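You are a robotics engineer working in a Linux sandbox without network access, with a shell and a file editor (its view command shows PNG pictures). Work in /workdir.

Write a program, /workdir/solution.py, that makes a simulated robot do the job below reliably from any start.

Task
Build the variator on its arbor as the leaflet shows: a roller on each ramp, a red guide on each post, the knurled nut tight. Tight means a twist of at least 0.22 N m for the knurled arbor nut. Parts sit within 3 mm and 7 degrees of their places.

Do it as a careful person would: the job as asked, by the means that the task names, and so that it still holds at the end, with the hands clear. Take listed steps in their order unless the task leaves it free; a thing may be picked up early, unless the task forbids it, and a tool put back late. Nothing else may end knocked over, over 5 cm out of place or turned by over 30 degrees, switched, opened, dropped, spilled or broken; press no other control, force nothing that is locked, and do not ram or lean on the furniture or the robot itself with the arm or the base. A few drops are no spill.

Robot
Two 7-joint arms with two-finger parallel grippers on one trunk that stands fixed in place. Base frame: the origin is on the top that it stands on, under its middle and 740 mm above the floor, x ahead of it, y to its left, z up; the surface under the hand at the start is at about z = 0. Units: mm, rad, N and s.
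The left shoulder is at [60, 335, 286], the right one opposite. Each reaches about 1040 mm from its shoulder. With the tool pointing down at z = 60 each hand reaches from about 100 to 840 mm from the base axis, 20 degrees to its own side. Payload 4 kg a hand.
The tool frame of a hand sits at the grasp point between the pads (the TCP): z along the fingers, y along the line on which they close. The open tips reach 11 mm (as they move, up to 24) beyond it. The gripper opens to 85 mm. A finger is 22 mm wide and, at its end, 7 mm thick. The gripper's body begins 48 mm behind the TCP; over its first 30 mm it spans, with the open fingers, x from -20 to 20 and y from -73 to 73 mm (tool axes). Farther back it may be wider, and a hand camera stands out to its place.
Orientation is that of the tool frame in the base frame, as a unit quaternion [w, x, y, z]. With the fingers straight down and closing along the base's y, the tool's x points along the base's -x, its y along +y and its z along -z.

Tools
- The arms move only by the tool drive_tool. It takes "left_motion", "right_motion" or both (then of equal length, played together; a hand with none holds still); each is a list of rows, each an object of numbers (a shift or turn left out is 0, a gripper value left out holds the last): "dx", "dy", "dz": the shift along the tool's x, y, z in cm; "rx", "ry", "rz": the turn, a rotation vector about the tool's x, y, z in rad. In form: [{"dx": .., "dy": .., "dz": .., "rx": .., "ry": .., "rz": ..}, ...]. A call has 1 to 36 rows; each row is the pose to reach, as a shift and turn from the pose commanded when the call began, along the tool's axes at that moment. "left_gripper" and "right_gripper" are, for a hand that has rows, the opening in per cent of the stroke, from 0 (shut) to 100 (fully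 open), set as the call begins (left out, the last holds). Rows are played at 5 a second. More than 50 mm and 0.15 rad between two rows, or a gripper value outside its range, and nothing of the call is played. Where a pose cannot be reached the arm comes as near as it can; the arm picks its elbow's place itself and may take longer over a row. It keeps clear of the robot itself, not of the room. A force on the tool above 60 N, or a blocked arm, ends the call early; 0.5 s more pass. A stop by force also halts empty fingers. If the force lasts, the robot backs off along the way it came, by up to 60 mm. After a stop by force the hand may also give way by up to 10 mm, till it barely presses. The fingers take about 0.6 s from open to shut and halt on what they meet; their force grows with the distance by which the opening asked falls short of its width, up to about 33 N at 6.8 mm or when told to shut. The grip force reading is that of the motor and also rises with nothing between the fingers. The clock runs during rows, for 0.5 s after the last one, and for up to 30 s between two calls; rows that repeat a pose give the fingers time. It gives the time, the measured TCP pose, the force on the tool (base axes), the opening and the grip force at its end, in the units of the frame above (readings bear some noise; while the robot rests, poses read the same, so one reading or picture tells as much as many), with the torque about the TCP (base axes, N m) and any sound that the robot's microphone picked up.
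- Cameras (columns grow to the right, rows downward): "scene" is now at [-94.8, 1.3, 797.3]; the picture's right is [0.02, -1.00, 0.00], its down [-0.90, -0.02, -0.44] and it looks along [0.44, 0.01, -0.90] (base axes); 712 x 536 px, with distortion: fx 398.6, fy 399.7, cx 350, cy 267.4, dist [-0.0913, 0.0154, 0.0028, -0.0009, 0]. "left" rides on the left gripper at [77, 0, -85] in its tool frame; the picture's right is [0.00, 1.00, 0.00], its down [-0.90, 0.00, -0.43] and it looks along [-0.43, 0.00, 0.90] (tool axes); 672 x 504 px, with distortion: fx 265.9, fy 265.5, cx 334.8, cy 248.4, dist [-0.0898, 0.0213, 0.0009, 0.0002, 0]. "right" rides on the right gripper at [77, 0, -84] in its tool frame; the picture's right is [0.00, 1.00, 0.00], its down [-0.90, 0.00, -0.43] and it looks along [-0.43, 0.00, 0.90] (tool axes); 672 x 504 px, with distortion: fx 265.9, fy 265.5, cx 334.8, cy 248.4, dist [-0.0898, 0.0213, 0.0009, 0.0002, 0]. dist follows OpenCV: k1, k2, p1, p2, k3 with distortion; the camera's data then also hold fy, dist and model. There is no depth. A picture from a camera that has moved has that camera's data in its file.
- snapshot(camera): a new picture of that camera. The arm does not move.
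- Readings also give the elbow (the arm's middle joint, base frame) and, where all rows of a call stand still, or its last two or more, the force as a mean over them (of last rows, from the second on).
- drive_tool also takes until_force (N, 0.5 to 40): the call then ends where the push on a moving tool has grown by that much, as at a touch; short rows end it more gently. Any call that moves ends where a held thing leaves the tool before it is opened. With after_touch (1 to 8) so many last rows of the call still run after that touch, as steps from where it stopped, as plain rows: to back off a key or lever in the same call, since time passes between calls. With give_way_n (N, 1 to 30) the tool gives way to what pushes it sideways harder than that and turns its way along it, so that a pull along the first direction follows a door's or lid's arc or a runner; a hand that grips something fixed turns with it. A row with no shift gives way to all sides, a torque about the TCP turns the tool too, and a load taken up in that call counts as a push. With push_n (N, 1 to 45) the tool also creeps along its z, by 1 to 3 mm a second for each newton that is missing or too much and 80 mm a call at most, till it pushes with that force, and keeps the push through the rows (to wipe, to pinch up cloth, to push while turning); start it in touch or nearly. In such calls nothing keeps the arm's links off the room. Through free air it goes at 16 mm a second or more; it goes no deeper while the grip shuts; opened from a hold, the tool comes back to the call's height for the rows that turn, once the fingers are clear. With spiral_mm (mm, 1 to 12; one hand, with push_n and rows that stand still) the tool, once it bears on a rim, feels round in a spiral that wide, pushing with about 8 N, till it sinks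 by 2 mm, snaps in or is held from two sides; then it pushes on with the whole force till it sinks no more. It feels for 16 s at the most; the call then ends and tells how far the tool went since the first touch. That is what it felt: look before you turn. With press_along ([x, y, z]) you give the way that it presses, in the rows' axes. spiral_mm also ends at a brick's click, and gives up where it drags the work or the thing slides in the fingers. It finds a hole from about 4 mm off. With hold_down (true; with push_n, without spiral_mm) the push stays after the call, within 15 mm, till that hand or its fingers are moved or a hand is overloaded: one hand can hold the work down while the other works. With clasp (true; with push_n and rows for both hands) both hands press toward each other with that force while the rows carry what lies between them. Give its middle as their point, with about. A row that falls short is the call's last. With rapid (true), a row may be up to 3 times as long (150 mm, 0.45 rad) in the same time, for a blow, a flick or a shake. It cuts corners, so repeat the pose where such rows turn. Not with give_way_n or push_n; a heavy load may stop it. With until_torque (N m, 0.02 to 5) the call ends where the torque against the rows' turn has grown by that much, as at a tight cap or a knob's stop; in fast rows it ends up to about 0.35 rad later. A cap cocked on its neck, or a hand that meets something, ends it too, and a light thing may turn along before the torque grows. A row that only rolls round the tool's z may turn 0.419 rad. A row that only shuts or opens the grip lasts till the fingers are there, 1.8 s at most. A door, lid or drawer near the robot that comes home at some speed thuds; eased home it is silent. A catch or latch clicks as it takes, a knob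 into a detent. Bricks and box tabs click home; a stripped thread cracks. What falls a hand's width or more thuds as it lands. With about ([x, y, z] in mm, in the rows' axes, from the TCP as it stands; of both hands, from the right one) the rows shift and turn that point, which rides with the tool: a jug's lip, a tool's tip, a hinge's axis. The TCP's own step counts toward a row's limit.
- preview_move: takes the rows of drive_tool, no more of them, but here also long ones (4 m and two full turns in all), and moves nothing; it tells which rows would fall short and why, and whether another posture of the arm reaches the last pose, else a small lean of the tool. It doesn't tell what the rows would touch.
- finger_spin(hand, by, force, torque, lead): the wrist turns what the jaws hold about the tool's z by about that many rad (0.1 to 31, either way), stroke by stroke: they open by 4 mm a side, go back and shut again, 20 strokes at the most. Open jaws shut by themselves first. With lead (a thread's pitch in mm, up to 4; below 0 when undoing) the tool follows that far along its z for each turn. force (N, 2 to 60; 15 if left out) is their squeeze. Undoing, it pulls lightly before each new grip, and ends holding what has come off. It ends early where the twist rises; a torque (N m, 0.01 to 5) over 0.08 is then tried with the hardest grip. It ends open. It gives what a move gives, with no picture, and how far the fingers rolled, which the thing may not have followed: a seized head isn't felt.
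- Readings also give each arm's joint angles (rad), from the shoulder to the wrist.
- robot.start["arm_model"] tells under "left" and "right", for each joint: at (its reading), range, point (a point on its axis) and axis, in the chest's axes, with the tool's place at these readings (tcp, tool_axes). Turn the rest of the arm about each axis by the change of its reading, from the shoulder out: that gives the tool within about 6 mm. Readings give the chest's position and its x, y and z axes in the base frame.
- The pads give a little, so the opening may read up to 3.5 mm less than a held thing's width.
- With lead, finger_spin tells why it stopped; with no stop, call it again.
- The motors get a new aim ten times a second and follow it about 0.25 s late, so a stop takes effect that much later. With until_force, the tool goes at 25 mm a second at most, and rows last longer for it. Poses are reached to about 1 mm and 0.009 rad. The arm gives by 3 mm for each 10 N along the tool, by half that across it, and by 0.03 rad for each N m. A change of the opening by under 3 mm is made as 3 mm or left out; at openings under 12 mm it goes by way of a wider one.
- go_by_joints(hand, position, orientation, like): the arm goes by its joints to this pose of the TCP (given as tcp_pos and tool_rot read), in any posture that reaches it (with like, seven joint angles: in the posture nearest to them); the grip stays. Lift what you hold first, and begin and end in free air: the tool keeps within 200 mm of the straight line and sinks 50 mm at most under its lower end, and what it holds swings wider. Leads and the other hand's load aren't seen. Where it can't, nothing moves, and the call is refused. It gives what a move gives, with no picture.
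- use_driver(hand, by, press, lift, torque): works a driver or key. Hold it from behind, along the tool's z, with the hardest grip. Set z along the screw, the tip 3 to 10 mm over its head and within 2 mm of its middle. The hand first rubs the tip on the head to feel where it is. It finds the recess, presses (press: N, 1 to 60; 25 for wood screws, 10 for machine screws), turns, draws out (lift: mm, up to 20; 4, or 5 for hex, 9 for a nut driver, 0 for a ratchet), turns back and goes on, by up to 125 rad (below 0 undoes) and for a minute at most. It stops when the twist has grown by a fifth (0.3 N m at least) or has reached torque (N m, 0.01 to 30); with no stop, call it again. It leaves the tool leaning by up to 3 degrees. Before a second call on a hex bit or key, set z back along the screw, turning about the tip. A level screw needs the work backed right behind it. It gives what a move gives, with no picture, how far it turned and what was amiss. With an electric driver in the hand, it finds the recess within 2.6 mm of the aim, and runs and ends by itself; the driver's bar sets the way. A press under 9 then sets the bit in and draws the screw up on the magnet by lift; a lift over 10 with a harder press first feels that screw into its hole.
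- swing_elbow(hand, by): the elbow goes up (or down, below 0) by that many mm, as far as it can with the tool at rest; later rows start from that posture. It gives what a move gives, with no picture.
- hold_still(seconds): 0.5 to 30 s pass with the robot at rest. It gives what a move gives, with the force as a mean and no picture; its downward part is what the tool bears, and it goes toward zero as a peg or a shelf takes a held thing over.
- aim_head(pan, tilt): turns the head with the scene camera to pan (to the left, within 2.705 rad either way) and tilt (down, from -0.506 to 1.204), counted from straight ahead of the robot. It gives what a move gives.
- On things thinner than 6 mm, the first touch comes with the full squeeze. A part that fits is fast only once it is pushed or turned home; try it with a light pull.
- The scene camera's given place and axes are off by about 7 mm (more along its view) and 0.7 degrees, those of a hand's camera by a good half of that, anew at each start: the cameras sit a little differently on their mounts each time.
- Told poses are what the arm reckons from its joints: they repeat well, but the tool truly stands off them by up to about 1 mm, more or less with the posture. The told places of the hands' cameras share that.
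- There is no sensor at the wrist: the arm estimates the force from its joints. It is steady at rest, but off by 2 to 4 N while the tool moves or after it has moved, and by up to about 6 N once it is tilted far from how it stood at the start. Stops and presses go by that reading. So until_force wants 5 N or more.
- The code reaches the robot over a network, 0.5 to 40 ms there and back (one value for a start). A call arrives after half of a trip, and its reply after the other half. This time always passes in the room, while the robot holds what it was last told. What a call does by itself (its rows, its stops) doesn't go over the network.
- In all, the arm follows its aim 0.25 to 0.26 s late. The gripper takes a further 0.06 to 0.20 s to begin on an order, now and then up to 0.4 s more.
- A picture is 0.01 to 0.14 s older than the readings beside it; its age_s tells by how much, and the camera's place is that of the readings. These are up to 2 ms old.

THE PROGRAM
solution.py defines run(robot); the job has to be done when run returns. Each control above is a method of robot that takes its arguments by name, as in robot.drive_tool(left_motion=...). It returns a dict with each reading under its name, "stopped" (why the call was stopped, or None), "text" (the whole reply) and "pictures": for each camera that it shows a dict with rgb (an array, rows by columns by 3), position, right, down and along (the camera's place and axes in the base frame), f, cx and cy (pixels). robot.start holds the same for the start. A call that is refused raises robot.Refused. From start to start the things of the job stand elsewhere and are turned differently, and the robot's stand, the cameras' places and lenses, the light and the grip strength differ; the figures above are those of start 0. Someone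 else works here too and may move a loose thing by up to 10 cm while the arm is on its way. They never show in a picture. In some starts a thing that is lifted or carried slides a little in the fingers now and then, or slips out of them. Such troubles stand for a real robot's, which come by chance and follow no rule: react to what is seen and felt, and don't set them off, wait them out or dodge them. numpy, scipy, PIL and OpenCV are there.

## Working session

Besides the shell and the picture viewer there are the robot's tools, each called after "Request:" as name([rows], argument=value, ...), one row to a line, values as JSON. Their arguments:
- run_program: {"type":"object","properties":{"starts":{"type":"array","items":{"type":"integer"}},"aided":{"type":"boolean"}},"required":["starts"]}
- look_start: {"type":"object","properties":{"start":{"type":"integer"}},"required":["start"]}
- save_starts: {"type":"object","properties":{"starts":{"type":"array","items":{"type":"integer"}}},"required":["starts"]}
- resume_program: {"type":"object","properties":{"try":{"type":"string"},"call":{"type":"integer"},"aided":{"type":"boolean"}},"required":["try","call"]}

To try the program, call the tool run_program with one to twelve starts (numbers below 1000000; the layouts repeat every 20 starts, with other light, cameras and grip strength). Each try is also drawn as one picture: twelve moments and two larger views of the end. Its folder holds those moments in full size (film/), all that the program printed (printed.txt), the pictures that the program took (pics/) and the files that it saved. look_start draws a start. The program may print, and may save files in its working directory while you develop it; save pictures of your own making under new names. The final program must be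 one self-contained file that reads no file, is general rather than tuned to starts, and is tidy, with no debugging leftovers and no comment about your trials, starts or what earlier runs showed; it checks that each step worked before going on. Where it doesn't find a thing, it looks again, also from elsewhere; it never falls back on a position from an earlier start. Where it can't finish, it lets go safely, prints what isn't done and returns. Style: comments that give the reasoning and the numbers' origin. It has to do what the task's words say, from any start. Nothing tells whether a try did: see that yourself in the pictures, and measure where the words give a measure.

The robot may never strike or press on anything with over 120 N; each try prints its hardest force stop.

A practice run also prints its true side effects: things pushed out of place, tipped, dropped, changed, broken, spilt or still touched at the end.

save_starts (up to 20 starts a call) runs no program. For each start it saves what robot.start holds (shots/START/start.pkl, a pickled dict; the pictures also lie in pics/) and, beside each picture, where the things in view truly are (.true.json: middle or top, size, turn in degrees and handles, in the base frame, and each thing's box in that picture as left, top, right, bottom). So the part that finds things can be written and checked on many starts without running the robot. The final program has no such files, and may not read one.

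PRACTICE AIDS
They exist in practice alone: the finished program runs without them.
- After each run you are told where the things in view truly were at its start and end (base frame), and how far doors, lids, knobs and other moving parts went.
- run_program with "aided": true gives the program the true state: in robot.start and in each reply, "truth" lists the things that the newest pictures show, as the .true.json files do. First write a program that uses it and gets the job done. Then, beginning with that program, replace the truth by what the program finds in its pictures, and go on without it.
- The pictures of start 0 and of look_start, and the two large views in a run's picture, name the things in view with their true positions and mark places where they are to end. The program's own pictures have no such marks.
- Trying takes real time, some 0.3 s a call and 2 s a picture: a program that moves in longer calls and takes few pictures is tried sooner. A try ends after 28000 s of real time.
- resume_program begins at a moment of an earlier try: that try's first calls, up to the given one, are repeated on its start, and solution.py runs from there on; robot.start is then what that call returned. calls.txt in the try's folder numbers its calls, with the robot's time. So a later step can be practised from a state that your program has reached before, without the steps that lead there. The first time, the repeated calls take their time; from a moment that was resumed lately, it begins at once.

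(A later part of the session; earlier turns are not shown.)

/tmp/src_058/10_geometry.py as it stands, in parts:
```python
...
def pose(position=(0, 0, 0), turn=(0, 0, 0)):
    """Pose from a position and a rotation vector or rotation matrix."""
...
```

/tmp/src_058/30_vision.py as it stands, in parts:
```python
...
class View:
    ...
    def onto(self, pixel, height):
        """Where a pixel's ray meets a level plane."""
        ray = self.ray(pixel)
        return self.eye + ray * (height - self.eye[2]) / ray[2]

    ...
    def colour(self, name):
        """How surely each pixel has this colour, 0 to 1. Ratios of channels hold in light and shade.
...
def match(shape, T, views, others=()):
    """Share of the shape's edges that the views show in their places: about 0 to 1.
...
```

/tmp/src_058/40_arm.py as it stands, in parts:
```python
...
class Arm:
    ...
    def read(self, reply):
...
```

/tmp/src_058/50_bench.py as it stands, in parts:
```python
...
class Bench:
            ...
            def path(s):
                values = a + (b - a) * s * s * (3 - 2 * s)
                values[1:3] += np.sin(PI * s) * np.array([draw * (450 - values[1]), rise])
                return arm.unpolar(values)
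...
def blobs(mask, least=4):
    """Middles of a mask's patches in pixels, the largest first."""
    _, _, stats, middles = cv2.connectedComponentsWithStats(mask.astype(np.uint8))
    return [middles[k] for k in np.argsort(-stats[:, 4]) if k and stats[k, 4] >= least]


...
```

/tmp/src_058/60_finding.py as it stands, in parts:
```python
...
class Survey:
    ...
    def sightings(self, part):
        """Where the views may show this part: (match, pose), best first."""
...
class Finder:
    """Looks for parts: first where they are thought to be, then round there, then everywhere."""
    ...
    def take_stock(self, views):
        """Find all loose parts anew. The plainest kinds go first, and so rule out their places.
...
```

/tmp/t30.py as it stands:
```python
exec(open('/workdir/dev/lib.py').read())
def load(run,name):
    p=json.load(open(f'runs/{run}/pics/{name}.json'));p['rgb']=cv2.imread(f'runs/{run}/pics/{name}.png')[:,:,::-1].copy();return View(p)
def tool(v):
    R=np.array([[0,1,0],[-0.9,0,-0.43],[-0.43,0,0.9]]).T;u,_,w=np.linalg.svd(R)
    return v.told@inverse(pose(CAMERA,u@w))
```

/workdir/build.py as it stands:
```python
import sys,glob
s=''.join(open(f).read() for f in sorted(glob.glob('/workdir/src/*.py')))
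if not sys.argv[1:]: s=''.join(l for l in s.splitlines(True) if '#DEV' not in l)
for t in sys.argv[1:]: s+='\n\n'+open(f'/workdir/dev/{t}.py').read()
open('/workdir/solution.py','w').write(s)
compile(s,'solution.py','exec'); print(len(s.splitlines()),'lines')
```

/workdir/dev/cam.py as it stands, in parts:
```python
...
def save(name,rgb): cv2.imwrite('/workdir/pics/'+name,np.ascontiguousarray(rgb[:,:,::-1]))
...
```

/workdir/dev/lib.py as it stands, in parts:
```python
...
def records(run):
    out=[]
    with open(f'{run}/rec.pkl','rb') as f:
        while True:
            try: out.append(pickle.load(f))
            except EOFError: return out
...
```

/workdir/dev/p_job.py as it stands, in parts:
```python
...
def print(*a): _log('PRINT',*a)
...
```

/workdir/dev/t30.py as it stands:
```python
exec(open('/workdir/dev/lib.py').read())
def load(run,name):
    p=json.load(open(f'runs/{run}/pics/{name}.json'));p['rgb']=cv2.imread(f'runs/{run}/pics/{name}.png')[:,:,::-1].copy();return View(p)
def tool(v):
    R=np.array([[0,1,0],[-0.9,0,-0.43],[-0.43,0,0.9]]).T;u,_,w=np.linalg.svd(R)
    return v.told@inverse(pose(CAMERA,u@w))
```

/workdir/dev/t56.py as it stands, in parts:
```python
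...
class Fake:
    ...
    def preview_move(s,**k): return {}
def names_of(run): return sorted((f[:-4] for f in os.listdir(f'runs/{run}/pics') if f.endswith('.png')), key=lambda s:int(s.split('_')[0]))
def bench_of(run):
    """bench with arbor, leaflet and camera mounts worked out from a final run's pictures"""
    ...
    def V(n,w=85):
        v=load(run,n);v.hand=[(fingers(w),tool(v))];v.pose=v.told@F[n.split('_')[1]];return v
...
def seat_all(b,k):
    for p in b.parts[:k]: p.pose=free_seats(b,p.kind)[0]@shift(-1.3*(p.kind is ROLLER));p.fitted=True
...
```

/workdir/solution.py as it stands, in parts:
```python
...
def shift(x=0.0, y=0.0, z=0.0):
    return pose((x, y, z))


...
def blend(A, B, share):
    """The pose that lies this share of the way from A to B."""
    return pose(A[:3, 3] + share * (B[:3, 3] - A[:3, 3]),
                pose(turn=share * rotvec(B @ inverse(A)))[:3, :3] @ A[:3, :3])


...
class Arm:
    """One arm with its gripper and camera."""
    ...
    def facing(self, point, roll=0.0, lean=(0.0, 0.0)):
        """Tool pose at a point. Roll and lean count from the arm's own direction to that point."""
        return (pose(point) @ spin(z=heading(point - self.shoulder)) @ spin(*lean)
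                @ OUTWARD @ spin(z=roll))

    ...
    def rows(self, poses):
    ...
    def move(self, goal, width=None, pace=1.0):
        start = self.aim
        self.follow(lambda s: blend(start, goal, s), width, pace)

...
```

View /workdir/pics/a.png

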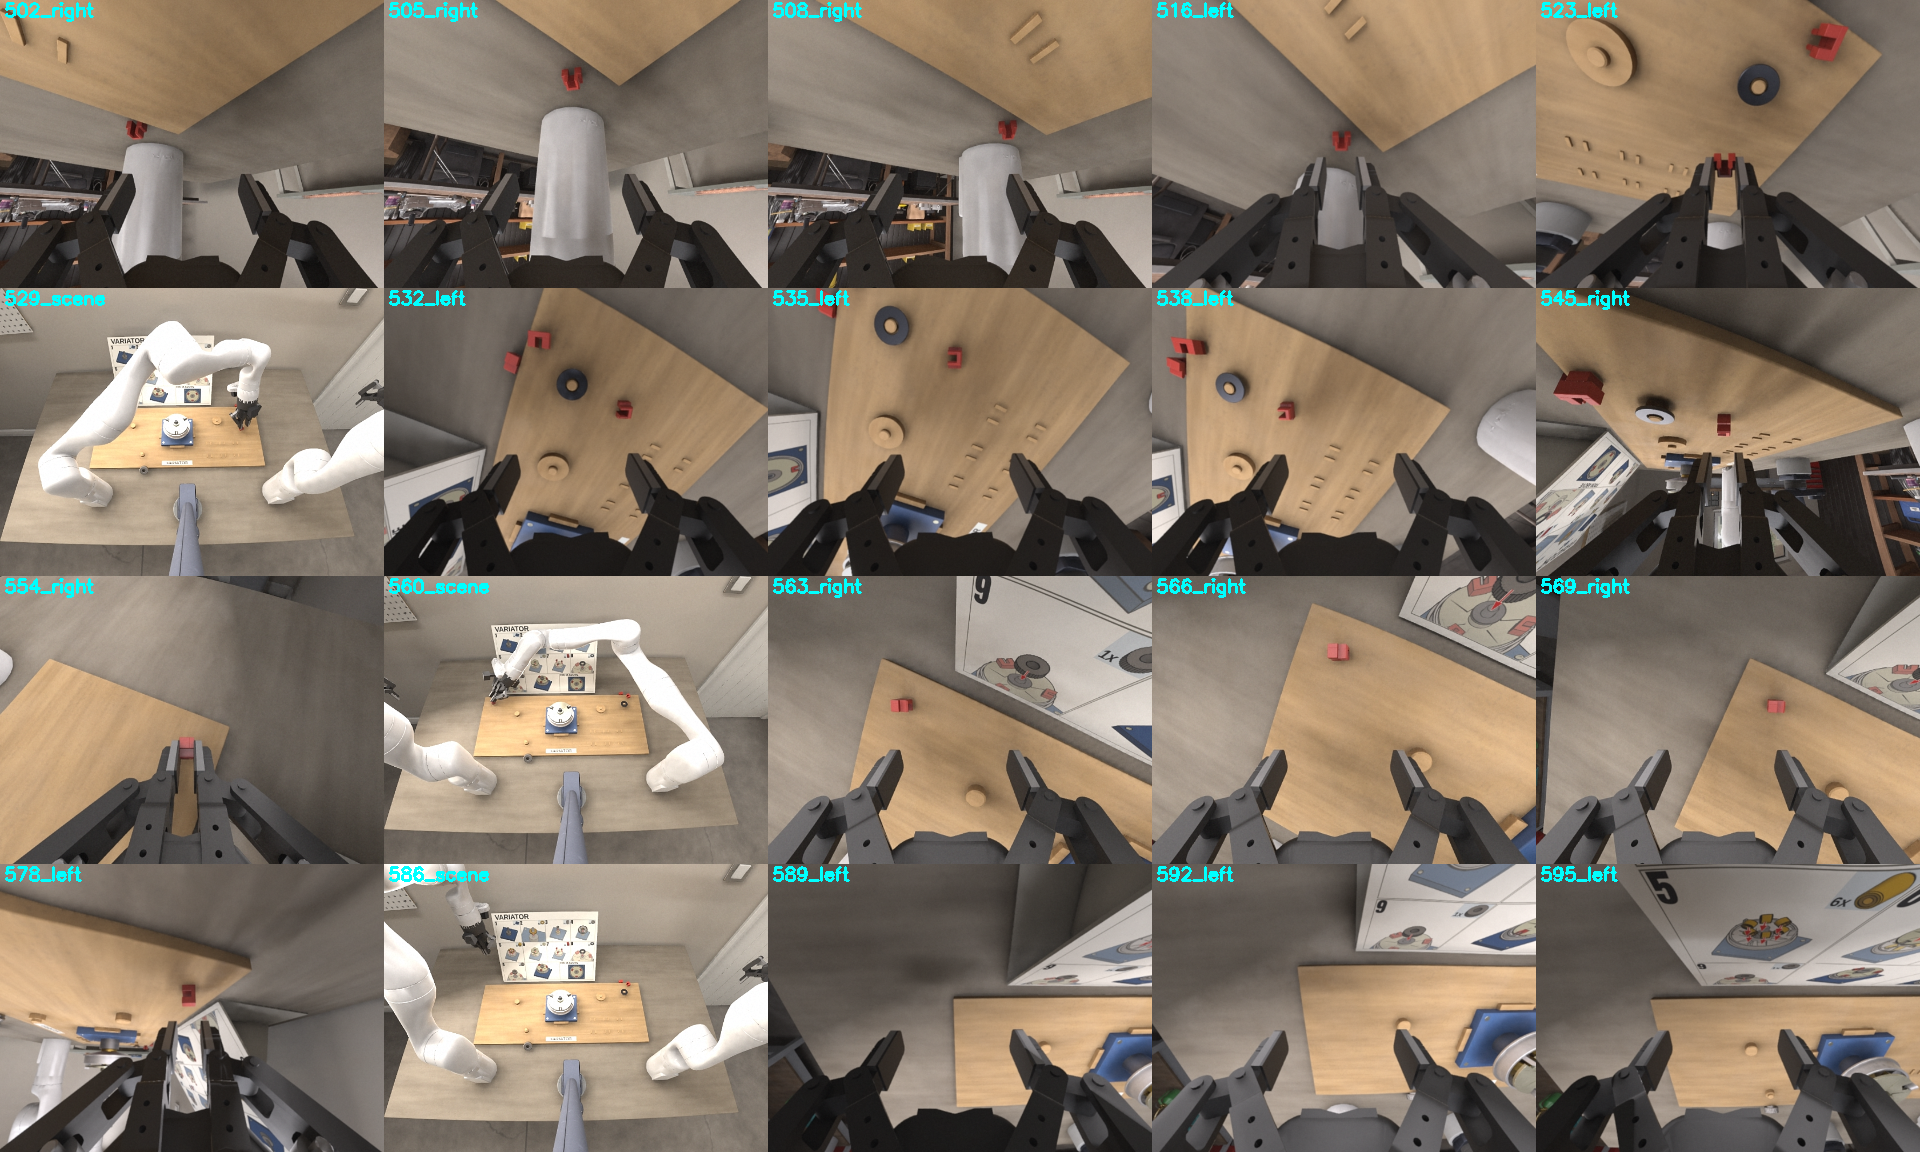

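```bash
cd /workdir; sed -n '568,586p' runs/058_start252/calls.txt | tr '\n' ';'; cat > /tmp/t75.py <<'E'
exec(open('/tmp/t56.py').read())
run='058_start252';N=[n for n in names_of(run) if 578<=int(n.split('_')[0])]
seen={}
for n in N:
    v=load(run,n)
    if n in ('578_left','589_left','592_left','595_left'): print(n,tool(v)[:3,3],tool(v)[:3,2])
    for p in blobs(v.colour('red')>0.5,6):
        q=v.onto(p,8)
        if 400<q[0]<800 and 150<q[1]<750: seen.setdefault((int(q[0]//30*30),int(q[1]//30*30)),[]).append(n)
for k,v in seen.items():
    if len(set(v))>2: print(k,v[:6],len(v))
I=[cv2.resize(load(run,n).rgb,(560,420)) for n in ('586_scene','589_left','598_left','601_left','604_left','616_left')]
cam.save('a.png',np.vstack([np.hstack(I[:3]),np.hstack(I[3:])]))
E
python /tmp/t75.py
```

```text
568 713.6 s preview_move;569 715.3 s drive_tool;570 715.3 s snapshot;571 716.2 s preview_move;572 721.1 s drive_tool;573 721.1 s snapshot;574 721.2 s preview_move;575 723.1 s drive_tool;576 723.1 s snapshot;577 723.2 s preview_move;578 725.4 s drive_tool;579 725.4 s snapshot;580 725.5 s preview_move;581 727.6 s drive_tool;582 727.6 s snapshot;583 727.7 s preview_move;584 729.9 s drive_tool;585 729.9 s snapshot;586 730.0 s preview_move;578_left [397.94 358.57  67.87] [ 0.26 -0.65 -0.71]
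589_left [454.07 384.56 137.3 ] [-0. -0. -1.]
592_left [404.41 329.97 137.8 ] [ 0. -0. -1.]
595_left [453.55 274.48 137.73] [-0. -0. -1.]
(510, 180) ['595_left', '595_left', '610_left', '640_right', '852_left', '966_left'] 7
(630, 300) ['598_left', '598_left', '623_left', '858_left', '861_left', '978_left'] 6
(480, 240) ['598_left', '601_left', '855_left'] 3
(570, 150) ['607_left', '620_left', '620_left', '620_left', '620_left', '640_right'] 10
(600, 150) ['610_left', '634_right', '966_left', '989_right'] 4
(480, 150) ['610_left', '852_left', '966_left'] 3
(570, 180) ['620_left', '975_left', '975_left', '995_right'] 4Traceback (most recent call last):
  File "/tmp/t75.py", line 12, in <module>
    I=[cv2.resize(load(run,n).rgb,(560,420)) for n in ('586_scene','589_left','598_left','601_left','604_left','616_left')]
                  ~~~~^^^^^^^
  File "<string>", line 3, in load
FileNotFoundError: [Errno 2] No such file or directory: 'runs/058_start252/pics/616_left.json'
```

View /workdir/pics/a.png

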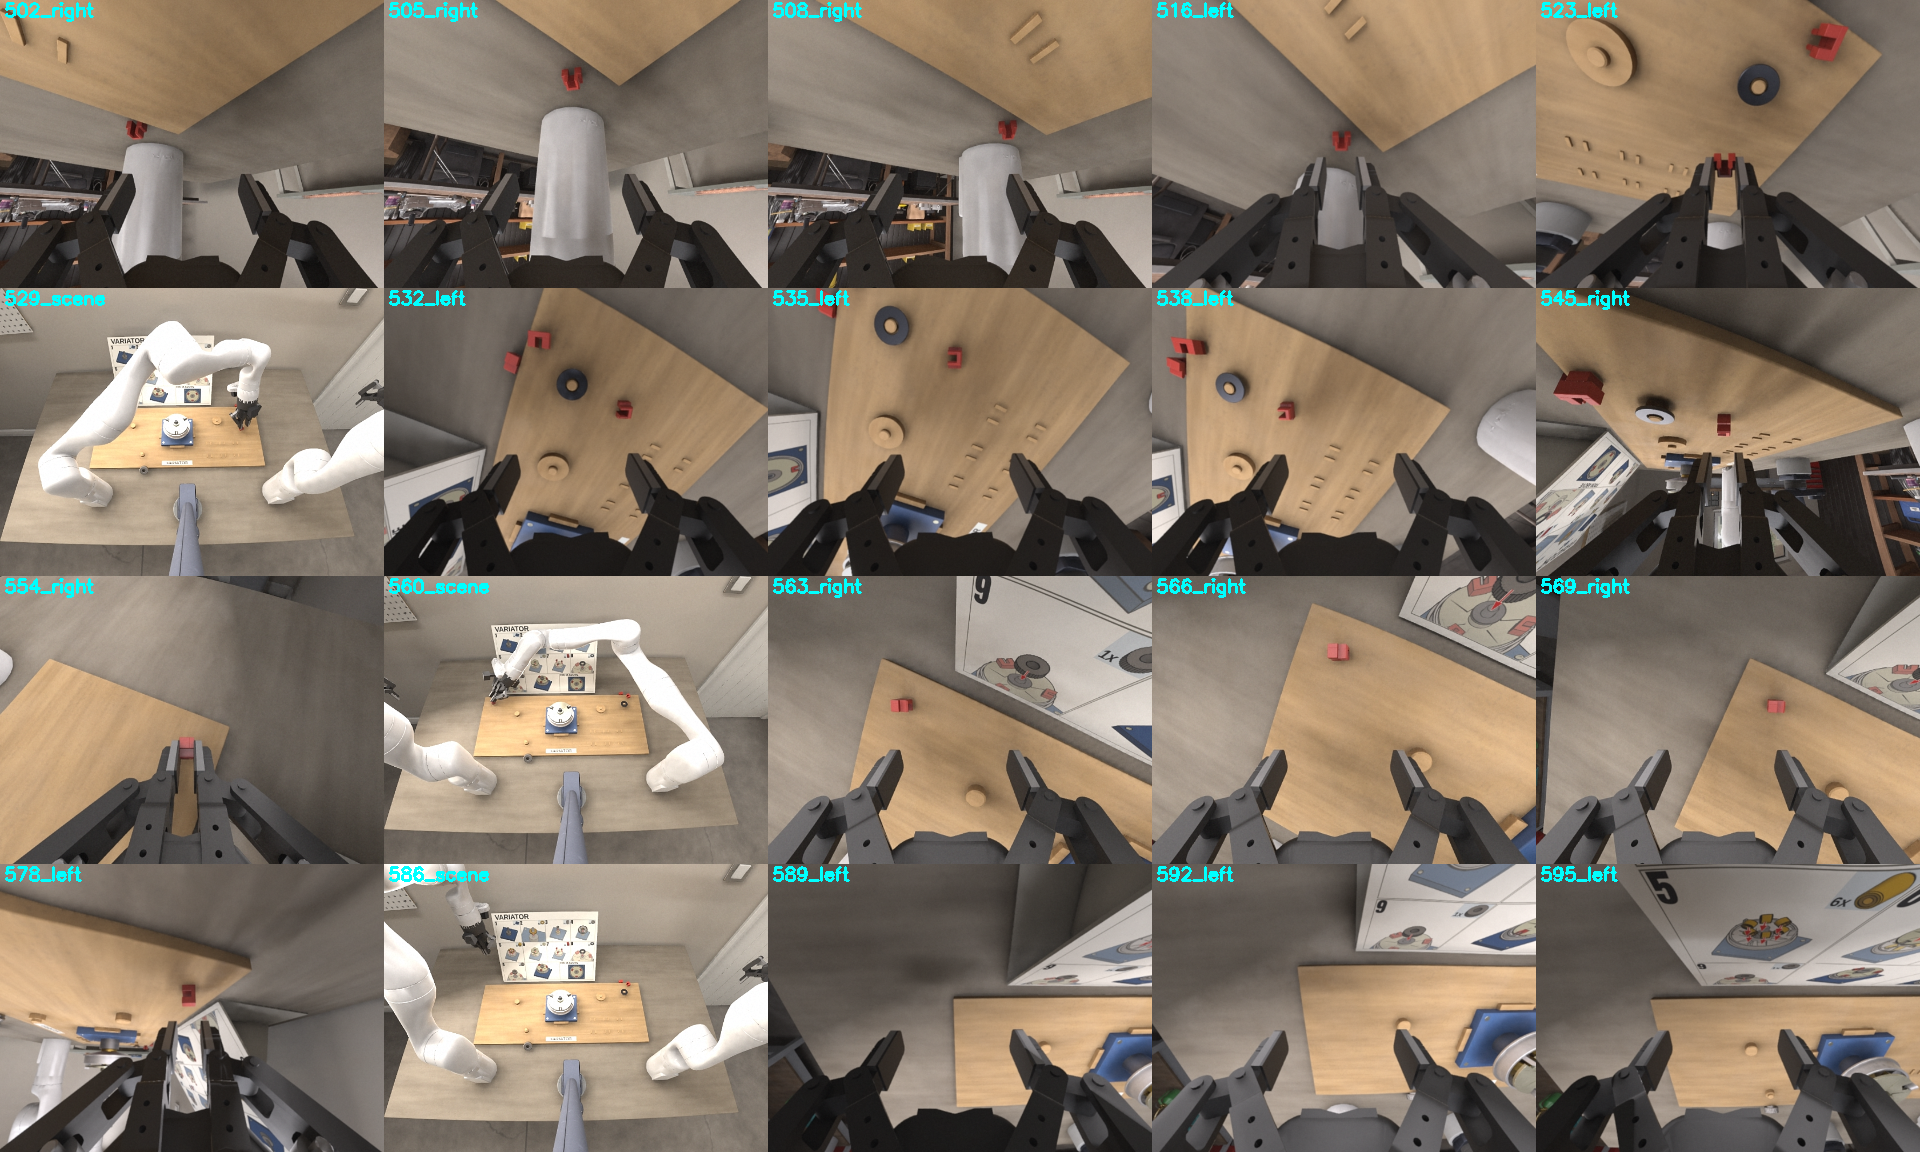

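```bash
cd /workdir; sed -n '550,562p' runs/058_start252/calls.txt | tr '\n' ';'; cat > /tmp/t75.py <<'E'
exec(open('/tmp/t56.py').read())
run='058_start252'
N=('598_left','601_left','623_left','858_left','861_left','978_left')
for n in N:
    v=load(run,n);print(n,[(p.round(),v.onto(p,8).round()) for p in blobs(v.colour('red')>0.5,4) if 400<v.onto(p,8)[0]<800 and 230<v.onto(p,8)[1]<700])
I=[cv2.resize(load(run,n).rgb,(504,378)) for n in N]
cam.save('a.png',np.vstack([np.hstack(I[:3]),np.hstack(I[3:])]))
E
python /tmp/t75.py
```

```text
550 688.5 s drive_tool;551 689.6 s drive_tool;552 689.6 s snapshot;553 690.0 s preview_move;554 691.5 s drive_tool;555 691.5 s snapshot;556 691.6 s preview_move;557 692.9 s drive_tool;558 692.9 s snapshot;559 693.0 s preview_move;560 694.4 s drive_tool;561 694.5 s snapshot;562 709.6 s preview_move;598_left [(array([33., 29.]), array([638., 328.,   8.])), (array([63., 41.]), array([621., 318.,   8.])), (array([86., 26.]), array([614., 296.,   8.])), (array([85.,  1.]), array([621., 284.,   8.])), (array([28.,  1.]), array([645., 314.,   8.])), (array([246., 128.]), array([486., 259.,   8.])), (array([74., 18.]), array([622., 299.,   8.])), (array([12., 17.]), array([649., 332.,   8.]))]
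601_left [(array([427.,  43.]), array([482., 241.,   8.]))]
623_left [(array([519., 218.]), array([647., 300.,   8.]))]
858_left [(array([397.,  35.]), array([647., 302.,   8.]))]
861_left [(array([666.,  38.]), array([637., 311.,   8.]))]
978_left [(array([520., 218.]), array([647., 300.,   8.]))]
```

View /workdir/pics/a.png

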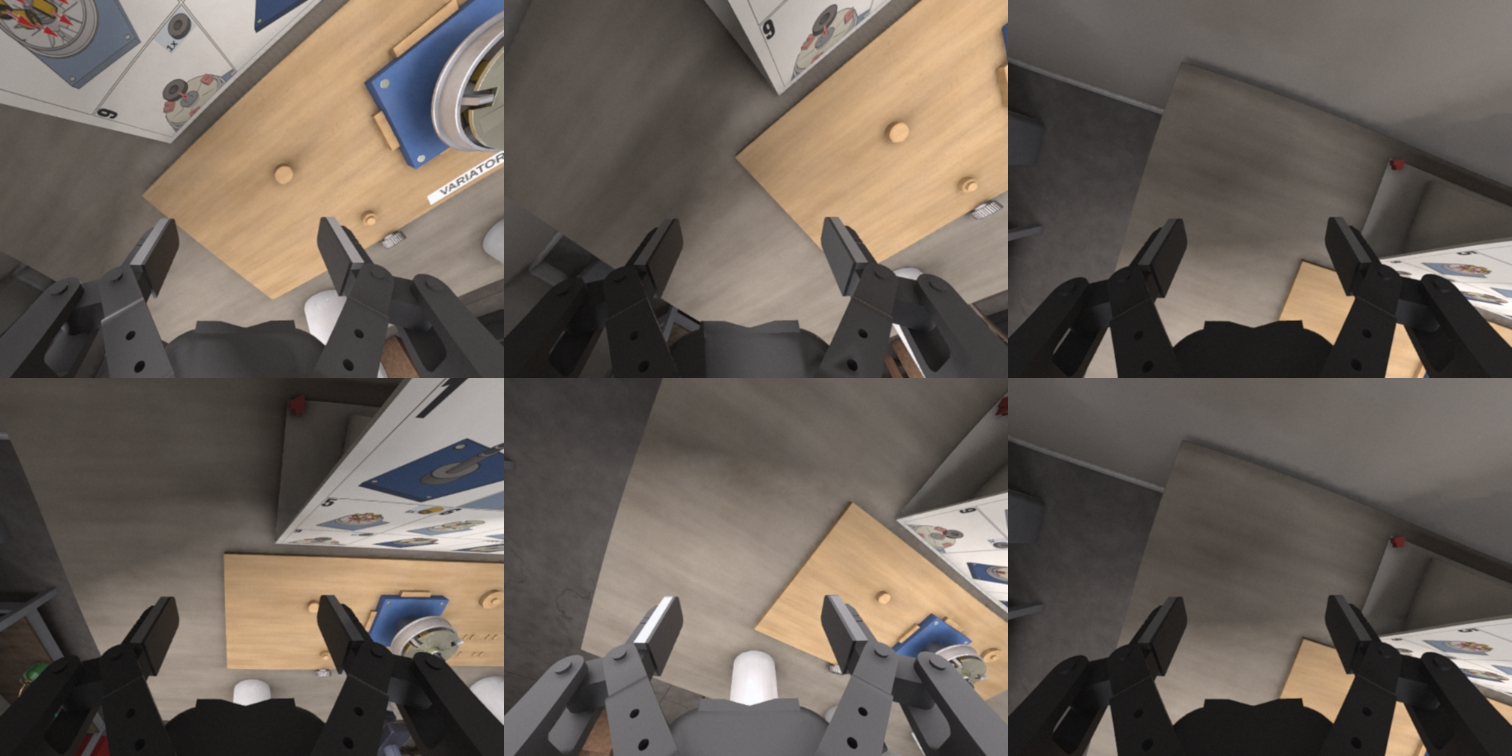

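```bash
cd /workdir; cat > /tmp/t76.py <<'E'
exec(open('/tmp/t56.py').read())
run='058_start252';b,V=bench_of(run);seat_all(b,10)
N=[n for n in names_of(run) if 606<=int(n.split('_')[0])<=667];print(N,b.leaflet[:3,3])
F=Finder(b);views=[V(n) for n in N[:-4]];F.take_stock(views)
for p in b.parts[10:]: print(p.kind.name,None if p.pose is None else (p.pose[:3,3],p.pose[:3,2],match(p.kind.shape,p.pose,views)))
p=b.parts[10];p.pose=None
for s,T in F.survey.sightings(p): print('%.2f'%s,T[:3,3])
E
python /tmp/t76.py & cat > /tmp/t77.py <<'E'
exec(open('/tmp/t56.py').read())
run='058_start255';b,V=bench_of(run)
N=names_of(run);print(N[:30])
R=[n for n in N if 'right' in n][9:14]+[n for n in N if 'left' in n][9:14];print(R)
F=Finder(b);views=[V(n) for n in R];F.take_stock(views)
for p in b.parts: print(p.kind.name,None if p.pose is None else p.pose[:3,3],end='; ')
k=[int(n.split('_')[0]) for n in N];print([(N[i],N[i+1]) for i in range(len(N)-1) if k[i+1]-k[i]>60])
E
python /tmp/t77.py > /tmp/o77; wait; cat /tmp/o77
```

```text
['607_left', '610_left', '613_left', '617_left', '620_left', '623_left', '626_left', '631_right', '634_right', '637_right', '640_right', '643_right', '646_right', '649_right', '653_right', '656_right', '659_right', '667_scene'] [460.41  99.04  -0.01]
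guide None
guide (array([ 425.75, -258.72,   20.5 ]), array([0., 0., 1.]), np.float64(0.5220409678728745))
guide (array([ 446.58, -229.29,    9.  ]), array([-0.04, -1.  ,  0.  ]), np.float64(0.45531845047189584))
washer (array([ 384.79, -234.62,   21.5 ]), array([-0., -0.,  1.]), np.float64(0.7918796240331428))
nut (array([149.95, 168.02,  14.33]), array([-0.63, -0.02,  0.78]), np.float64(0.43254622217633215))
0.31 [ 445.04 -227.76   20.53]
0.23 [ 427.68 -255.68   25.42]
['000_scene', '000_left', '000_right', '010_scene', '015_right', '018_right', '021_right', '025_right', '028_right', '032_right', '035_right', '039_right', '042_right', '046_right', '049_right', '052_right', '056_right', '062_left', '065_left', '068_left', '072_left', '075_left', '079_left', '082_left', '086_left', '137_left', '140_left', '143_left', '147_left', '148_scene']
['042_right', '046_right', '049_right', '052_right', '056_right', '137_left', '140_left', '143_left', '147_left', '151_left']
spacer [264.77 279.38  22.5 ]; drive boss [213.45 226.62  30.35]; pulley [395.17 330.03  12.  ]; roller [255.25 -44.98  21.  ]; roller [ 255.39 -100.08   21.  ]; roller [310.16 -44.58  21.  ]; roller [254.77  10.42  21.  ]; roller [309.92 -99.74  21.  ]; roller [310.    10.96  21.  ]; ramp plate [415.44 -29.59  20.  ]; guide [ 485.77 -219.56    8.5 ]; guide [ 473.88 -115.24   20.5 ]; guide [212.8   -5.75  20.5 ]; washer [ 435.57 -135.05   21.5 ]; nut [280.71 469.71  19.5 ]; [('271_scene', '446_scene'), ('446_scene', '637_scene'), ('637_scene', '828_scene'), ('828_scene', '1019_scene'), ('1019_scene', '1210_scene'), ('1210_scene', '1400_scene'), ('1400_scene', '1590_scene'), ('1590_scene', '1780_scene'), ('1780_scene', '1970_scene'), ('1970_scene', '2160_scene'), ('2160_scene', '2257_left')]
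```

```bash
cd /workdir; cat > /tmp/t78.py <<'E'
exec(open('/workdir/dev/lib.py').read())
import re,os
for f in sorted(glob.glob('runs/*/log.txt')):
    L=open(f).read().split('\n')
    if any('DROP' in l for l in L): continue
    hits=[i for i,l in enumerate(L) if 'has slipped out' in l]
    if not hits or not os.path.exists(f[:-7]+'rec.pkl'): continue
    R=records(f[:-8])
    for i in hits:
        n=int(re.match(r'\[(\d+)',L[i]).group(1));name=L[i].split('the ')[1].split(' has')[0]
        while n>0 and R[n][0]!='drive_tool': n-=1
        h='left' if 'left_motion' in R[n][1] else 'right'
        tcp=np.array(R[n][2][h+'_tcp_pos'])
        g=[l for l in L[:i] if ' grip [' in l];tg=int(re.match(r'\[\d+ (\d+)',g[-1]).group(1)) if g else 0
        nx=next((l for l in L[i:] if 'FOUND '+name in l),None)
        q=np.array(nx.split('[')[2].split(']')[0].split(),float) if nx else None
        print(f[5:-8],name,'z %.0f'%tcp[2],'after %.0f s'%(R[n][2]['time_s']-tg),'went',None if q is None else '%.0f'%np.hypot(*(q-tcp)[:2]))
E
python /tmp/t78.py
```

```text
031_start202 washer z 112 after 4 s went 60
042_start210 roller z 133 after 2 s went 27
```

```bash
cd /workdir; awk '$4!="preview_move" && $1>225 && $1<2300{printf "%s:%s:%s ",$1,int($2),substr($4,1,2)}' runs/058_start255/calls.txt; echo; cat > /tmp/t75.py <<'E'
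exec(open('/tmp/t56.py').read())
run='058_start255';A=names_of(run)
N=[n for n in A if 235<=int(n.split('_')[0])<=640]+['2160_scene','2257_left'];print(N)
for n in N:
    if 'scene' not in n: T=tool(load(run,n));print(n,T[:3,3],T[:3,0],T[:3,2])
N=[n for n in N if 'scene' in n][-5:]+['2257_left']
I=[cv2.resize(load(run,n).rgb,(504,378)) for n in N]
cam.save('a.png',np.vstack([np.hstack(I[:3]),np.hstack(I[3:])]))
E
python /tmp/t75.py
```

```text
226:225:dr 227:227:dr 228:228:dr 229:230:dr 231:233:dr 232:233:sn 233:234:dr 234:235:dr 235:239:dr 236:240:dr 237:243:dr 238:243:sn 240:246:dr 241:246:sn 243:248:dr 244:248:sn 246:249:dr 247:249:sn 248:251:sn 279:256:dr 311:261:dr 358:265:dr 405:271:dr 421:273:dr 422:273:sn 454:276:dr 501:281:dr 548:285:dr 595:290:dr 611:292:dr 612:292:sn 644:295:dr 691:299:dr 738:303:dr 785:308:dr 801:309:dr 802:309:sn 834:312:dr 881:317:dr 928:321:dr 975:326:dr 991:327:dr 992:327:sn 1024:331:dr 1071:335:dr 1118:340:dr 1165:344:dr 1181:346:dr 1182:346:sn 1214:349:dr 1261:353:dr 1308:358:dr 1355:362:dr 1371:363:dr 1372:363:sn 1404:366:dr 1451:370:dr 1498:374:dr 1545:378:dr 1561:380:dr 1562:380:sn 1594:383:dr 1641:387:dr 1688:391:dr 1735:395:dr 1751:397:dr 1752:397:sn 1784:400:dr 1831:404:dr 1878:408:dr 1925:412:dr 1941:414:dr 1942:414:sn 1974:417:dr 2021:421:dr 2068:426:dr 2115:430:dr 2131:432:dr 2132:432:sn 2164:435:dr 2211:440:dr 2228:443:dr 2229:443:sn 2231:445:dr 2232:445:sn 2234:447:dr 2235:447:sn 2237:449:dr 2238:449:sn 2240:452:dr 2241:452:sn 2243:454:dr 2245:459:dr 2246:459:sn 2248:461:dr 2249:461:sn 2251:463:dr 2252:463:sn 2254:465:dr 2255:465:sn 2257:467:dr 2258:467:sn 2260:470:dr 2261:470:sn 2263:472:dr 2264:472:sn 2266:506:dr 2267:506:sn 2269:508:dr 2270:508:sn 2272:509:dr 2273:509:sn 2275:514:dr 2277:514:sn 2278:515:dr 2279:517:dr 2280:518:dr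 2281:520:dr 2283:522:dr 2284:522:sn 2285:524:dr 2286:527:dr 2287:528:dr 2288:529:dr 2289:529:sn 2290:531:dr 2291:532:dr 2292:533:dr 2293:534:dr 2294:537:dr 2295:537:sn 2297:538:dr 2298:538:sn 
['235_right', '238_right', '246_left', '254_left', '261_scene', '264_left', '267_left', '270_left', '271_scene', '446_scene', '637_scene', '2160_scene', '2257_left']
235_right [354.48 248.25  72.42] [0.43 0.85 0.3 ] [ 0.13  0.27 -0.95]
238_right [425.33 265.78  85.66] [0.44 0.85 0.29] [ 0.13  0.26 -0.96]
246_left [395.83 331.51  87.93] [ 0.97 -0.26  0.  ] [ 0. -0. -1.]
254_left [360.68 141.56 169.27] [ 0.96 -0.26  0.  ] [ 0. -0. -1.]
264_left [383.53  85.91 141.68] [ 0.67  0.74 -0.  ] [-0. -0. -1.]
267_left [308.57  85.02 140.67] [0.67 0.75 0.  ] [ 0.01 -0.   -1.  ]
270_left [301.11 159.91 141.13] [ 0.67  0.74 -0.  ] [-0. -0. -1.]
2257_left [359.76 146.77 219.99] [ 0.85 -0.52  0.  ] [ 0.01  0.   -1.  ]
```

View /workdir/pics/a.png

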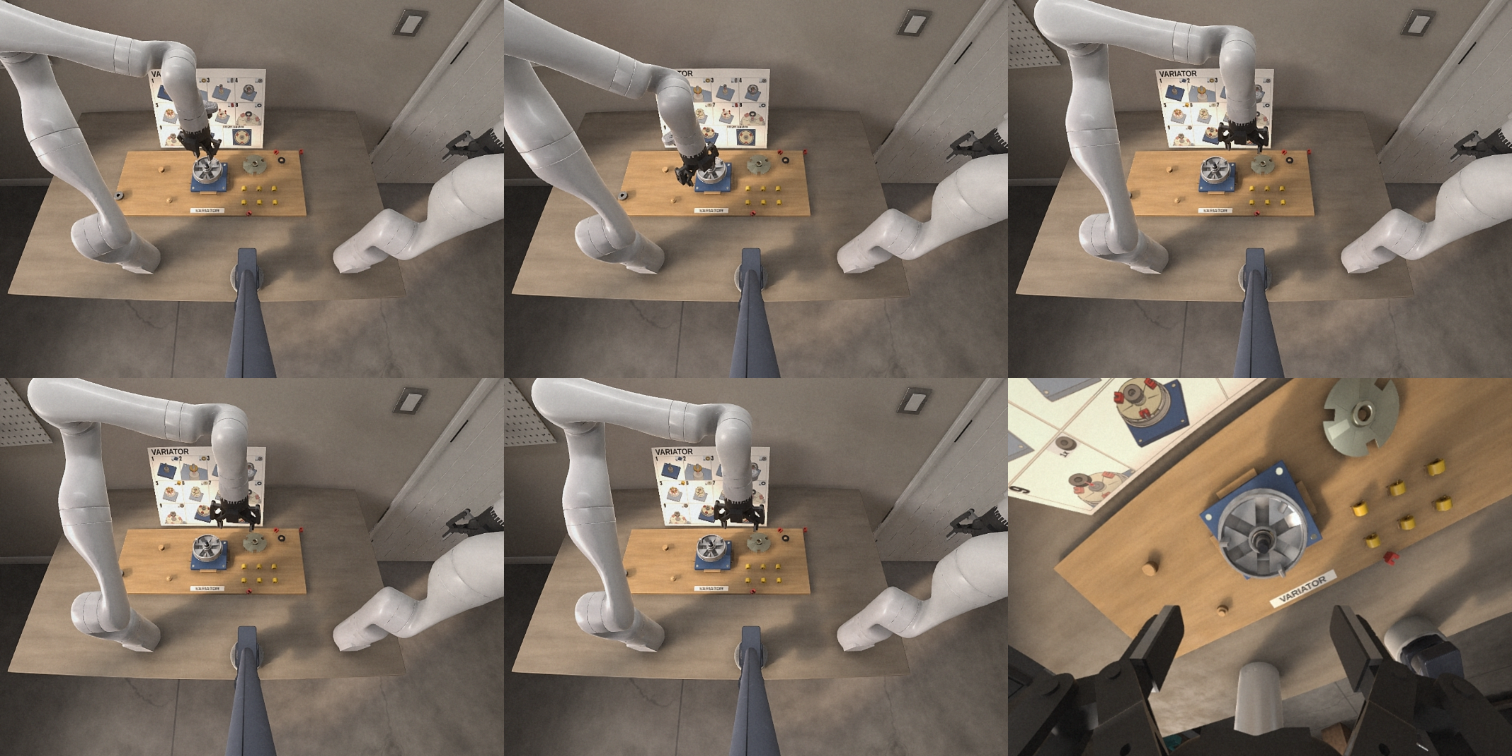

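```bash
cd /workdir; cat dev/mk.py; cat > dev/p_why.py <<'E'
def run(robot):
    np.set_printoptions(precision=2,suppress=True,linewidth=200)
    robot.start={**_START,**robot.hold_still(seconds=0.5)}
    a=Arm(robot,'left');print(a.joints,robot.start['left_elbow'],np.array(_START['arm_model']['left']['range']).T)
    goal=a.facing(np.array([270,-100,140.]))
    def pv():
        r=robot.preview_move(**a.rows([blend(a.aim,goal,s) for s in np.linspace(0.1,1,10)]));print(r['text'][:500])
    pv()
    a.move(shift(z=60)@a.aim)
    r=a.read(robot.swing_elbow(hand='left',by=200));print(a.joints,r['left_elbow']);pv()
E
python dev/mk.py 15 p_why; tail -c 900 solution.py | head -5 | cut -c1-200; grep -c _START solution.py
```

```text
# python dev/mk.py START tail...: builds a stand-alone experiment for resume_program
import sys,os,pickle
os.system('python build.py rec p_job '+' '.join(sys.argv[2:]))
st=pickle.load(open(f'/workdir/shots/{int(sys.argv[1])%20}/start.pkl','rb'))
open('/workdir/solution.py','a').write('\n_START=%r\n'%{k:st[k] for k in ('arm_model','chest position')})
2369 lines
_axes': [[-1.0, 0.0001, -0.0005], [0.0001, 1.0, 0.0017], [0.0005, 0.0017, -1.0]]}, 'right': {'at': [0.17663, 0.63443, -0.55955, 1.19223, 0.32446, 1.4022, 2.4398], 'range': [[-3.05433, 3.05433], [-2.19
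3
```

Request:
resume_program(try="058_start255", call=248)

```text
start 255: the program ran to its end; ended at 256 s after 5 calls; force stops 0; side effects: none; picture: runs/059_start255/film.png
truly, at the start (base frame, mm): brass spacer middle [265.0, 280.0, 23.0], turned -90.0 degrees; drive boss middle [212.0, 227.0, 29.0], turned 94.0 degrees; variator pulley middle [395.0, 330.0, 33.0], turned -90.0 degrees; roller weight middle [255.0, 10.0, 21.0], turned -90.0 degrees; roller weight middle [255.0, -45.0, 21.0], turned -90.0 degrees; roller weight middle [255.0, -100.0, 21.0], turned -90.0 degrees; roller weight middle [310.0, 10.0, 21.0], turned -90.0 degrees; roller weight middle [310.0, -45.0, 21.0], turned -90.0 degrees; roller weight middle [310.0, -100.0, 21.0], turned -90.0 degrees; ramp plate middle [415.0, -30.0, 26.0], turned -90.0 degrees; slide guide middle [213.0, -6.0, 21.0], turned -144.0 degrees; slide guide middle [485.0, -220.0, 9.0], turned 83.0 degrees; slide guide middle [473.0, -116.0, 21.0], turned 142.0 degrees; arbor washer middle [435.0, -135.0, 22.0], turned -90.0 degrees; knurled arbor nut middle [281.0, 469.0, 20.0], turned 113.0 degrees; variator leaflet middle [605.0, 145.0, 133.0], turned -91.0 degrees
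truly, at the end (base frame, mm): brass spacer middle [360.0, 140.0, 55.0], turned -105.0 degrees; drive boss middle [360.0, 140.0, 74.0], turned 75.0 degrees; variator pulley middle [360.0, 140.0, 78.0], turned -90.0 degrees; roller weight middle [255.0, 10.0, 21.0], turned -90.0 degrees; roller weight middle [255.0, -45.0, 21.0], turned -90.0 degrees; roller weight middle [255.0, -100.0, 21.0], turned -90.0 degrees; roller weight middle [310.0, 10.0, 21.0], turned -90.0 degrees; roller weight middle [310.0, -45.0, 21.0], turned -90.0 degrees; roller weight middle [310.0, -100.0, 21.0], turned -90.0 degrees; ramp plate middle [415.0, -30.0, 26.0], turned -90.0 degrees; slide guide middle [213.0, -6.0, 21.0], turned -144.0 degrees; slide guide middle [485.0, -220.0, 9.0], turned 83.0 degrees; slide guide middle [473.0, -116.0, 21.0], turned 142.0 degrees; arbor washer middle [435.0, -135.0, 22.0], turned -90.0 degrees; knurled arbor nut middle [281.0, 469.0, 20.0], turned 113.0 degrees; variator arbor middle [360.0, 140.0, 63.0], turned -90.0 degrees
```

```bash
cd /workdir; cat runs/059_start255/printed.txt
```

```text
(no output)
```

```bash
cd /workdir; cat runs/059_start255/log.txt; python - <<'E'
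import pickle,numpy as np
np.set_printoptions(precision=2,suppress=True,linewidth=200)
for k in range(20):
    s=pickle.load(open(f'shots/{k}/start.pkl','rb'));print(k,np.array(s['left_joint angles']),np.array(s['right_joint angles']))
E
```

```text
[0 0s] PRINT [2.751, -0.522, 1.854, 2.25, 0.679, 0.859, -2.175] [254.0, 394.9, 653.9] [[-3.05 -2.2  -3.05  0.03 -3.05 -2.04 -3.05]
 [ 3.05  2.2   3.05  2.53  3.05  2.04  3.05]]
[0 0s] PRINT left hand would fall short: row 4, 5, 6, 7, 8, 9, 10 (row 4: joint 1 at its end (1 is at the shoulder); short by 7.0 mm and 0.052 rad; another posture of the arm reaches the last pose)
[0 0s] PRINT [2.997, -0.136, 2.382, 2.135, 0.113, 0.915, -1.51] [113.9, 321.1, 703.1]
[0 0s] PRINT left hand would fall short: row 5, 6, 7, 8, 9, 10 (row 5: joint 1 at its end (1 is at the shoulder); short by 23.0 mm and 0.175 rad; another posture of the arm reaches the last pose)
0 [ 0.05  0.38 -0.65  1.45  0.23  1.39  2.44] [-0.45  0.53 -1.04  1.52  0.46  1.36  2.51]
1 [ 0.18  0.4  -0.47  1.57  0.19  1.22  2.46] [-0.25  0.29 -0.84  1.55  0.22  1.4   2.54]
2 [-0.66  0.56 -1.24  1.63  0.54  1.35  2.48] [ 0.    0.36 -0.7   1.4   0.24  1.46  2.45]
3 [ 0.07  0.32 -0.54  1.5   0.17  1.37  2.52] [-0.73  0.62 -1.45  1.54  0.62  1.53  2.42]
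4 [-0.16  0.33 -0.72  1.71  0.23  1.2   2.52] [-0.5   0.54 -1.19  1.4   0.5   1.52  2.49]
5 [ 0.04  0.23 -0.46  1.49  0.1   1.44  2.64] [-0.18  0.33 -0.8   1.59  0.24  1.33  2.49]
6 [-0.06  0.23 -0.54  1.59  0.12  1.35  2.64] [-0.23  0.3  -0.84  1.52  0.22  1.42  2.52]
7 [ 0.13  0.39 -0.56  1.49  0.21  1.32  2.44] [-0.78  0.5  -1.39  1.43  0.49  1.61  2.57]
8 [-0.39  0.62 -1.    1.39  0.52  1.4   2.53] [-0.21  0.33 -0.81  1.64  0.24  1.28  2.5 ]
9 [-0.01  0.14 -0.38  1.55  0.05  1.46  2.77] [-0.02  0.36 -0.64  1.64  0.23  1.22  2.47]
10 [-0.04  0.29 -0.6   1.57  0.17  1.33  2.56] [-0.53  0.59 -1.19  1.56  0.56  1.37  2.43]
11 [-0.14  0.3  -0.69  1.66  0.2   1.25  2.55] [-0.15  0.31 -0.79  1.44  0.22  1.48  2.51]
12 [ 0.38  0.2  -0.36  1.49  0.07  1.46  2.4 ] [-0.6   0.67 -1.35  1.58  0.66  1.43  2.34]
13 [ 0.01  0.37 -0.67  1.5   0.23  1.35  2.44] [-0.06  0.3  -0.66  1.53  0.19  1.37  2.53]
14 [-0.41  0.41 -0.9   1.42  0.32  1.46  2.66] [-0.06  0.37 -0.7   1.63  0.25  1.24  2.46]
15 [-0.57  0.28 -0.84  1.52  0.21  1.44  2.86] [ 0.18  0.64 -0.56  1.19  0.33  1.4   2.44]
16 [ 0.47  0.21 -0.26  1.45  0.05  1.49  2.41] [-0.67  0.68 -1.42  1.58  0.67  1.47  2.34]
17 [-0.13  0.24 -0.65  1.49  0.14  1.47  2.62] [ 0.03  0.29 -0.57  1.39  0.15  1.51  2.56]
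18 [-0.22  0.45 -0.67  1.55  0.29  1.24  2.64] [-0.56  0.58 -1.25  1.5   0.55  1.45  2.45]
19 [ 0.15  0.29 -0.43  1.42  0.12  1.45  2.56] [-0.43  0.58 -1.1   1.51  0.53  1.37  2.43]
```

```bash
cd /workdir; cat > /tmp/t79.py <<'E'
exec(open('/workdir/dev/lib.py').read())
import os
fs=sorted(glob.glob('runs/*/rec.pkl'),key=lambda f:-os.path.getsize(f))[:14]
for f in sorted(fs):
    R=records(f[:-8]);out=f[5:-8]+' %d '%len(R)
    for h in('left','right'):
        J=np.array([r[2][h+'_joint angles'] for r in R if h+'_joint angles' in r[2] and h+'_motion' in (r[1] or {})])
        if len(J): out+=f" | j1 {J[:,0].min():.1f} {J[:,0].max():.1f} j2 {J[:,1].min():.1f} j3 {J[:,2].min():.1f} {J[:,2].max():.1f} >1.5: {(abs(J[:,2])>1.5).mean():.2f} first {J[0]}"
    print(out)
E
python /tmp/t79.py
```

```text
013_start0 185  | j1 0.4 1.0 j2 0.2 j3 -0.6 -0.2 >1.5: 0.00 first [ 0.79  0.65 -0.6   1.91  0.53  0.75  0.14]
014_start0 216  | j1 -0.7 0.8 j2 0.1 j3 -0.8 0.1 >1.5: 0.00 first [ 0.8   0.65 -0.6   1.91  0.53  0.75  0.14] | j1 -0.5 1.0 j2 0.1 j3 -1.0 0.1 >1.5: 0.00 first [ 0.57  0.14 -0.69  2.05  0.11  0.98 -0.12]
017_start12 347  | j1 -0.3 1.1 j2 0.1 j3 -0.6 0.9 >1.5: 0.00 first [ 0.02  0.15  0.09  1.65 -0.01  1.34  1.26] | j1 -1.5 0.9 j2 0.2 j3 -1.3 -0.3 >1.5: 0.00 first [-0.99  0.35 -0.92  1.68  0.29  1.26  1.19]
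024_start109 189  | j1 -0.9 0.7 j2 0.0 j3 -1.2 0.2 >1.5: 0.00 first [-0.71  0.21 -0.4   1.73  0.08  1.22  1.38] | j1 -1.3 1.0 j2 0.0 j3 -1.3 -0.3 >1.5: 0.00 first [-0.97  0.14 -0.74  1.73  0.09  1.31  1.29]
024_start112 177  | j1 -0.7 0.9 j2 0.0 j3 -1.0 0.4 >1.5: 0.00 first [-0.43  0.16 -0.22  1.69  0.04  1.29  1.29] | j1 -1.7 1.3 j2 0.0 j3 -1.4 -0.3 >1.5: 0.00 first [-1.04  0.23 -0.76  1.75  0.16  1.23  1.32]
031_start202 923  | j1 -1.6 0.9 j2 0.0 j3 -1.4 -0.2 >1.5: 0.00 first [-1.4   0.29 -1.19  1.75  0.28  1.29  1.23] | j1 -1.3 1.3 j2 0.0 j3 -1.4 0.5 >1.5: 0.00 first [-0.3   0.19 -0.07  1.76  0.02  1.19  1.3 ]
031_start210 801  | j1 -0.7 1.4 j2 -0.0 j3 -0.9 0.8 >1.5: 0.00 first [-0.39  0.11 -0.12  1.69  0.01  1.34  1.36] | j1 -2.0 1.2 j2 -0.0 j3 -1.2 0.8 >1.5: 0.00 first [-0.74  0.23 -0.47  1.71  0.11  1.23  1.33]
031_start213 780  | j1 -0.6 1.4 j2 -0.0 j3 -0.9 0.7 >1.5: 0.00 first [-0.29  0.14 -0.04  1.68  0.01  1.33  1.34] | j1 -2.2 1.2 j2 -0.0 j3 -1.4 0.7 >1.5: 0.00 first [-1.06  0.21 -0.77  1.72  0.15  1.27  1.35]
042_start210 1054  | j1 -0.6 1.3 j2 -0.0 j3 -0.9 0.8 >1.5: 0.00 first [0.14 0.42 0.07 1.72 0.23 1.3  0.27] | j1 -0.7 1.1 j2 -0.0 j3 -1.0 0.6 >1.5: 0.00 first [ 0.15  0.67 -0.68  1.99  0.36  0.98 -0.56]
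043_start213 730  | j1 -0.3 1.7 j2 -0.0 j3 -1.0 1.0 >1.5: 0.00 first [0.18 0.35 0.08 1.63 0.2  1.5  0.28] | j1 -1.1 1.2 j2 0.0 j3 -1.3 0.2 >1.5: 0.00 first [ 0.07  0.95 -1.14  2.01  0.81  1.23 -0.04]
052_start210 1156  | j1 -1.0 1.2 j2 0.0 j3 -1.1 0.6 >1.5: 0.00 first [0.21 0.23 0.07 1.72 0.3  1.26 0.61] | j1 -1.5 0.7 j2 0.0 j3 -1.3 -0.4 >1.5: 0.00 first [ 0.01  0.73 -0.97  2.02  0.82  0.84 -0.16]
055_start210 394  | j1 -0.5 1.0 j2 0.0 j3 -0.4 0.6 >1.5: 0.00 first [ 0.75  0.41 -0.14  1.95  0.09  0.78 -0.23] | j1 -1.2 1.0 j2 0.0 j3 -1.1 -0.0 >1.5: 0.00 first [-0.36  0.98 -0.9   2.13 -0.66  0.24 -0.97]
056_start210 239  | j1 0.2 1.1 j2 0.6 j3 -1.1 -0.4 >1.5: 0.00 first [ 0.85  1.1  -0.78  0.87  0.56  1.7  -0.4 ]
057_start210 569  | j1 -0.4 1.6 j2 -0.0 j3 -1.3 1.2 >1.5: 0.00 first [ 0.69  0.13 -0.56  2.06  0.09  0.97 -0.1 ] | j1 -1.3 0.9 j2 0.0 j3 -1.2 -0.3 >1.5: 0.00 first [ 0.85  1.1  -0.78  0.87  0.56  1.7  -0.4 ]
```

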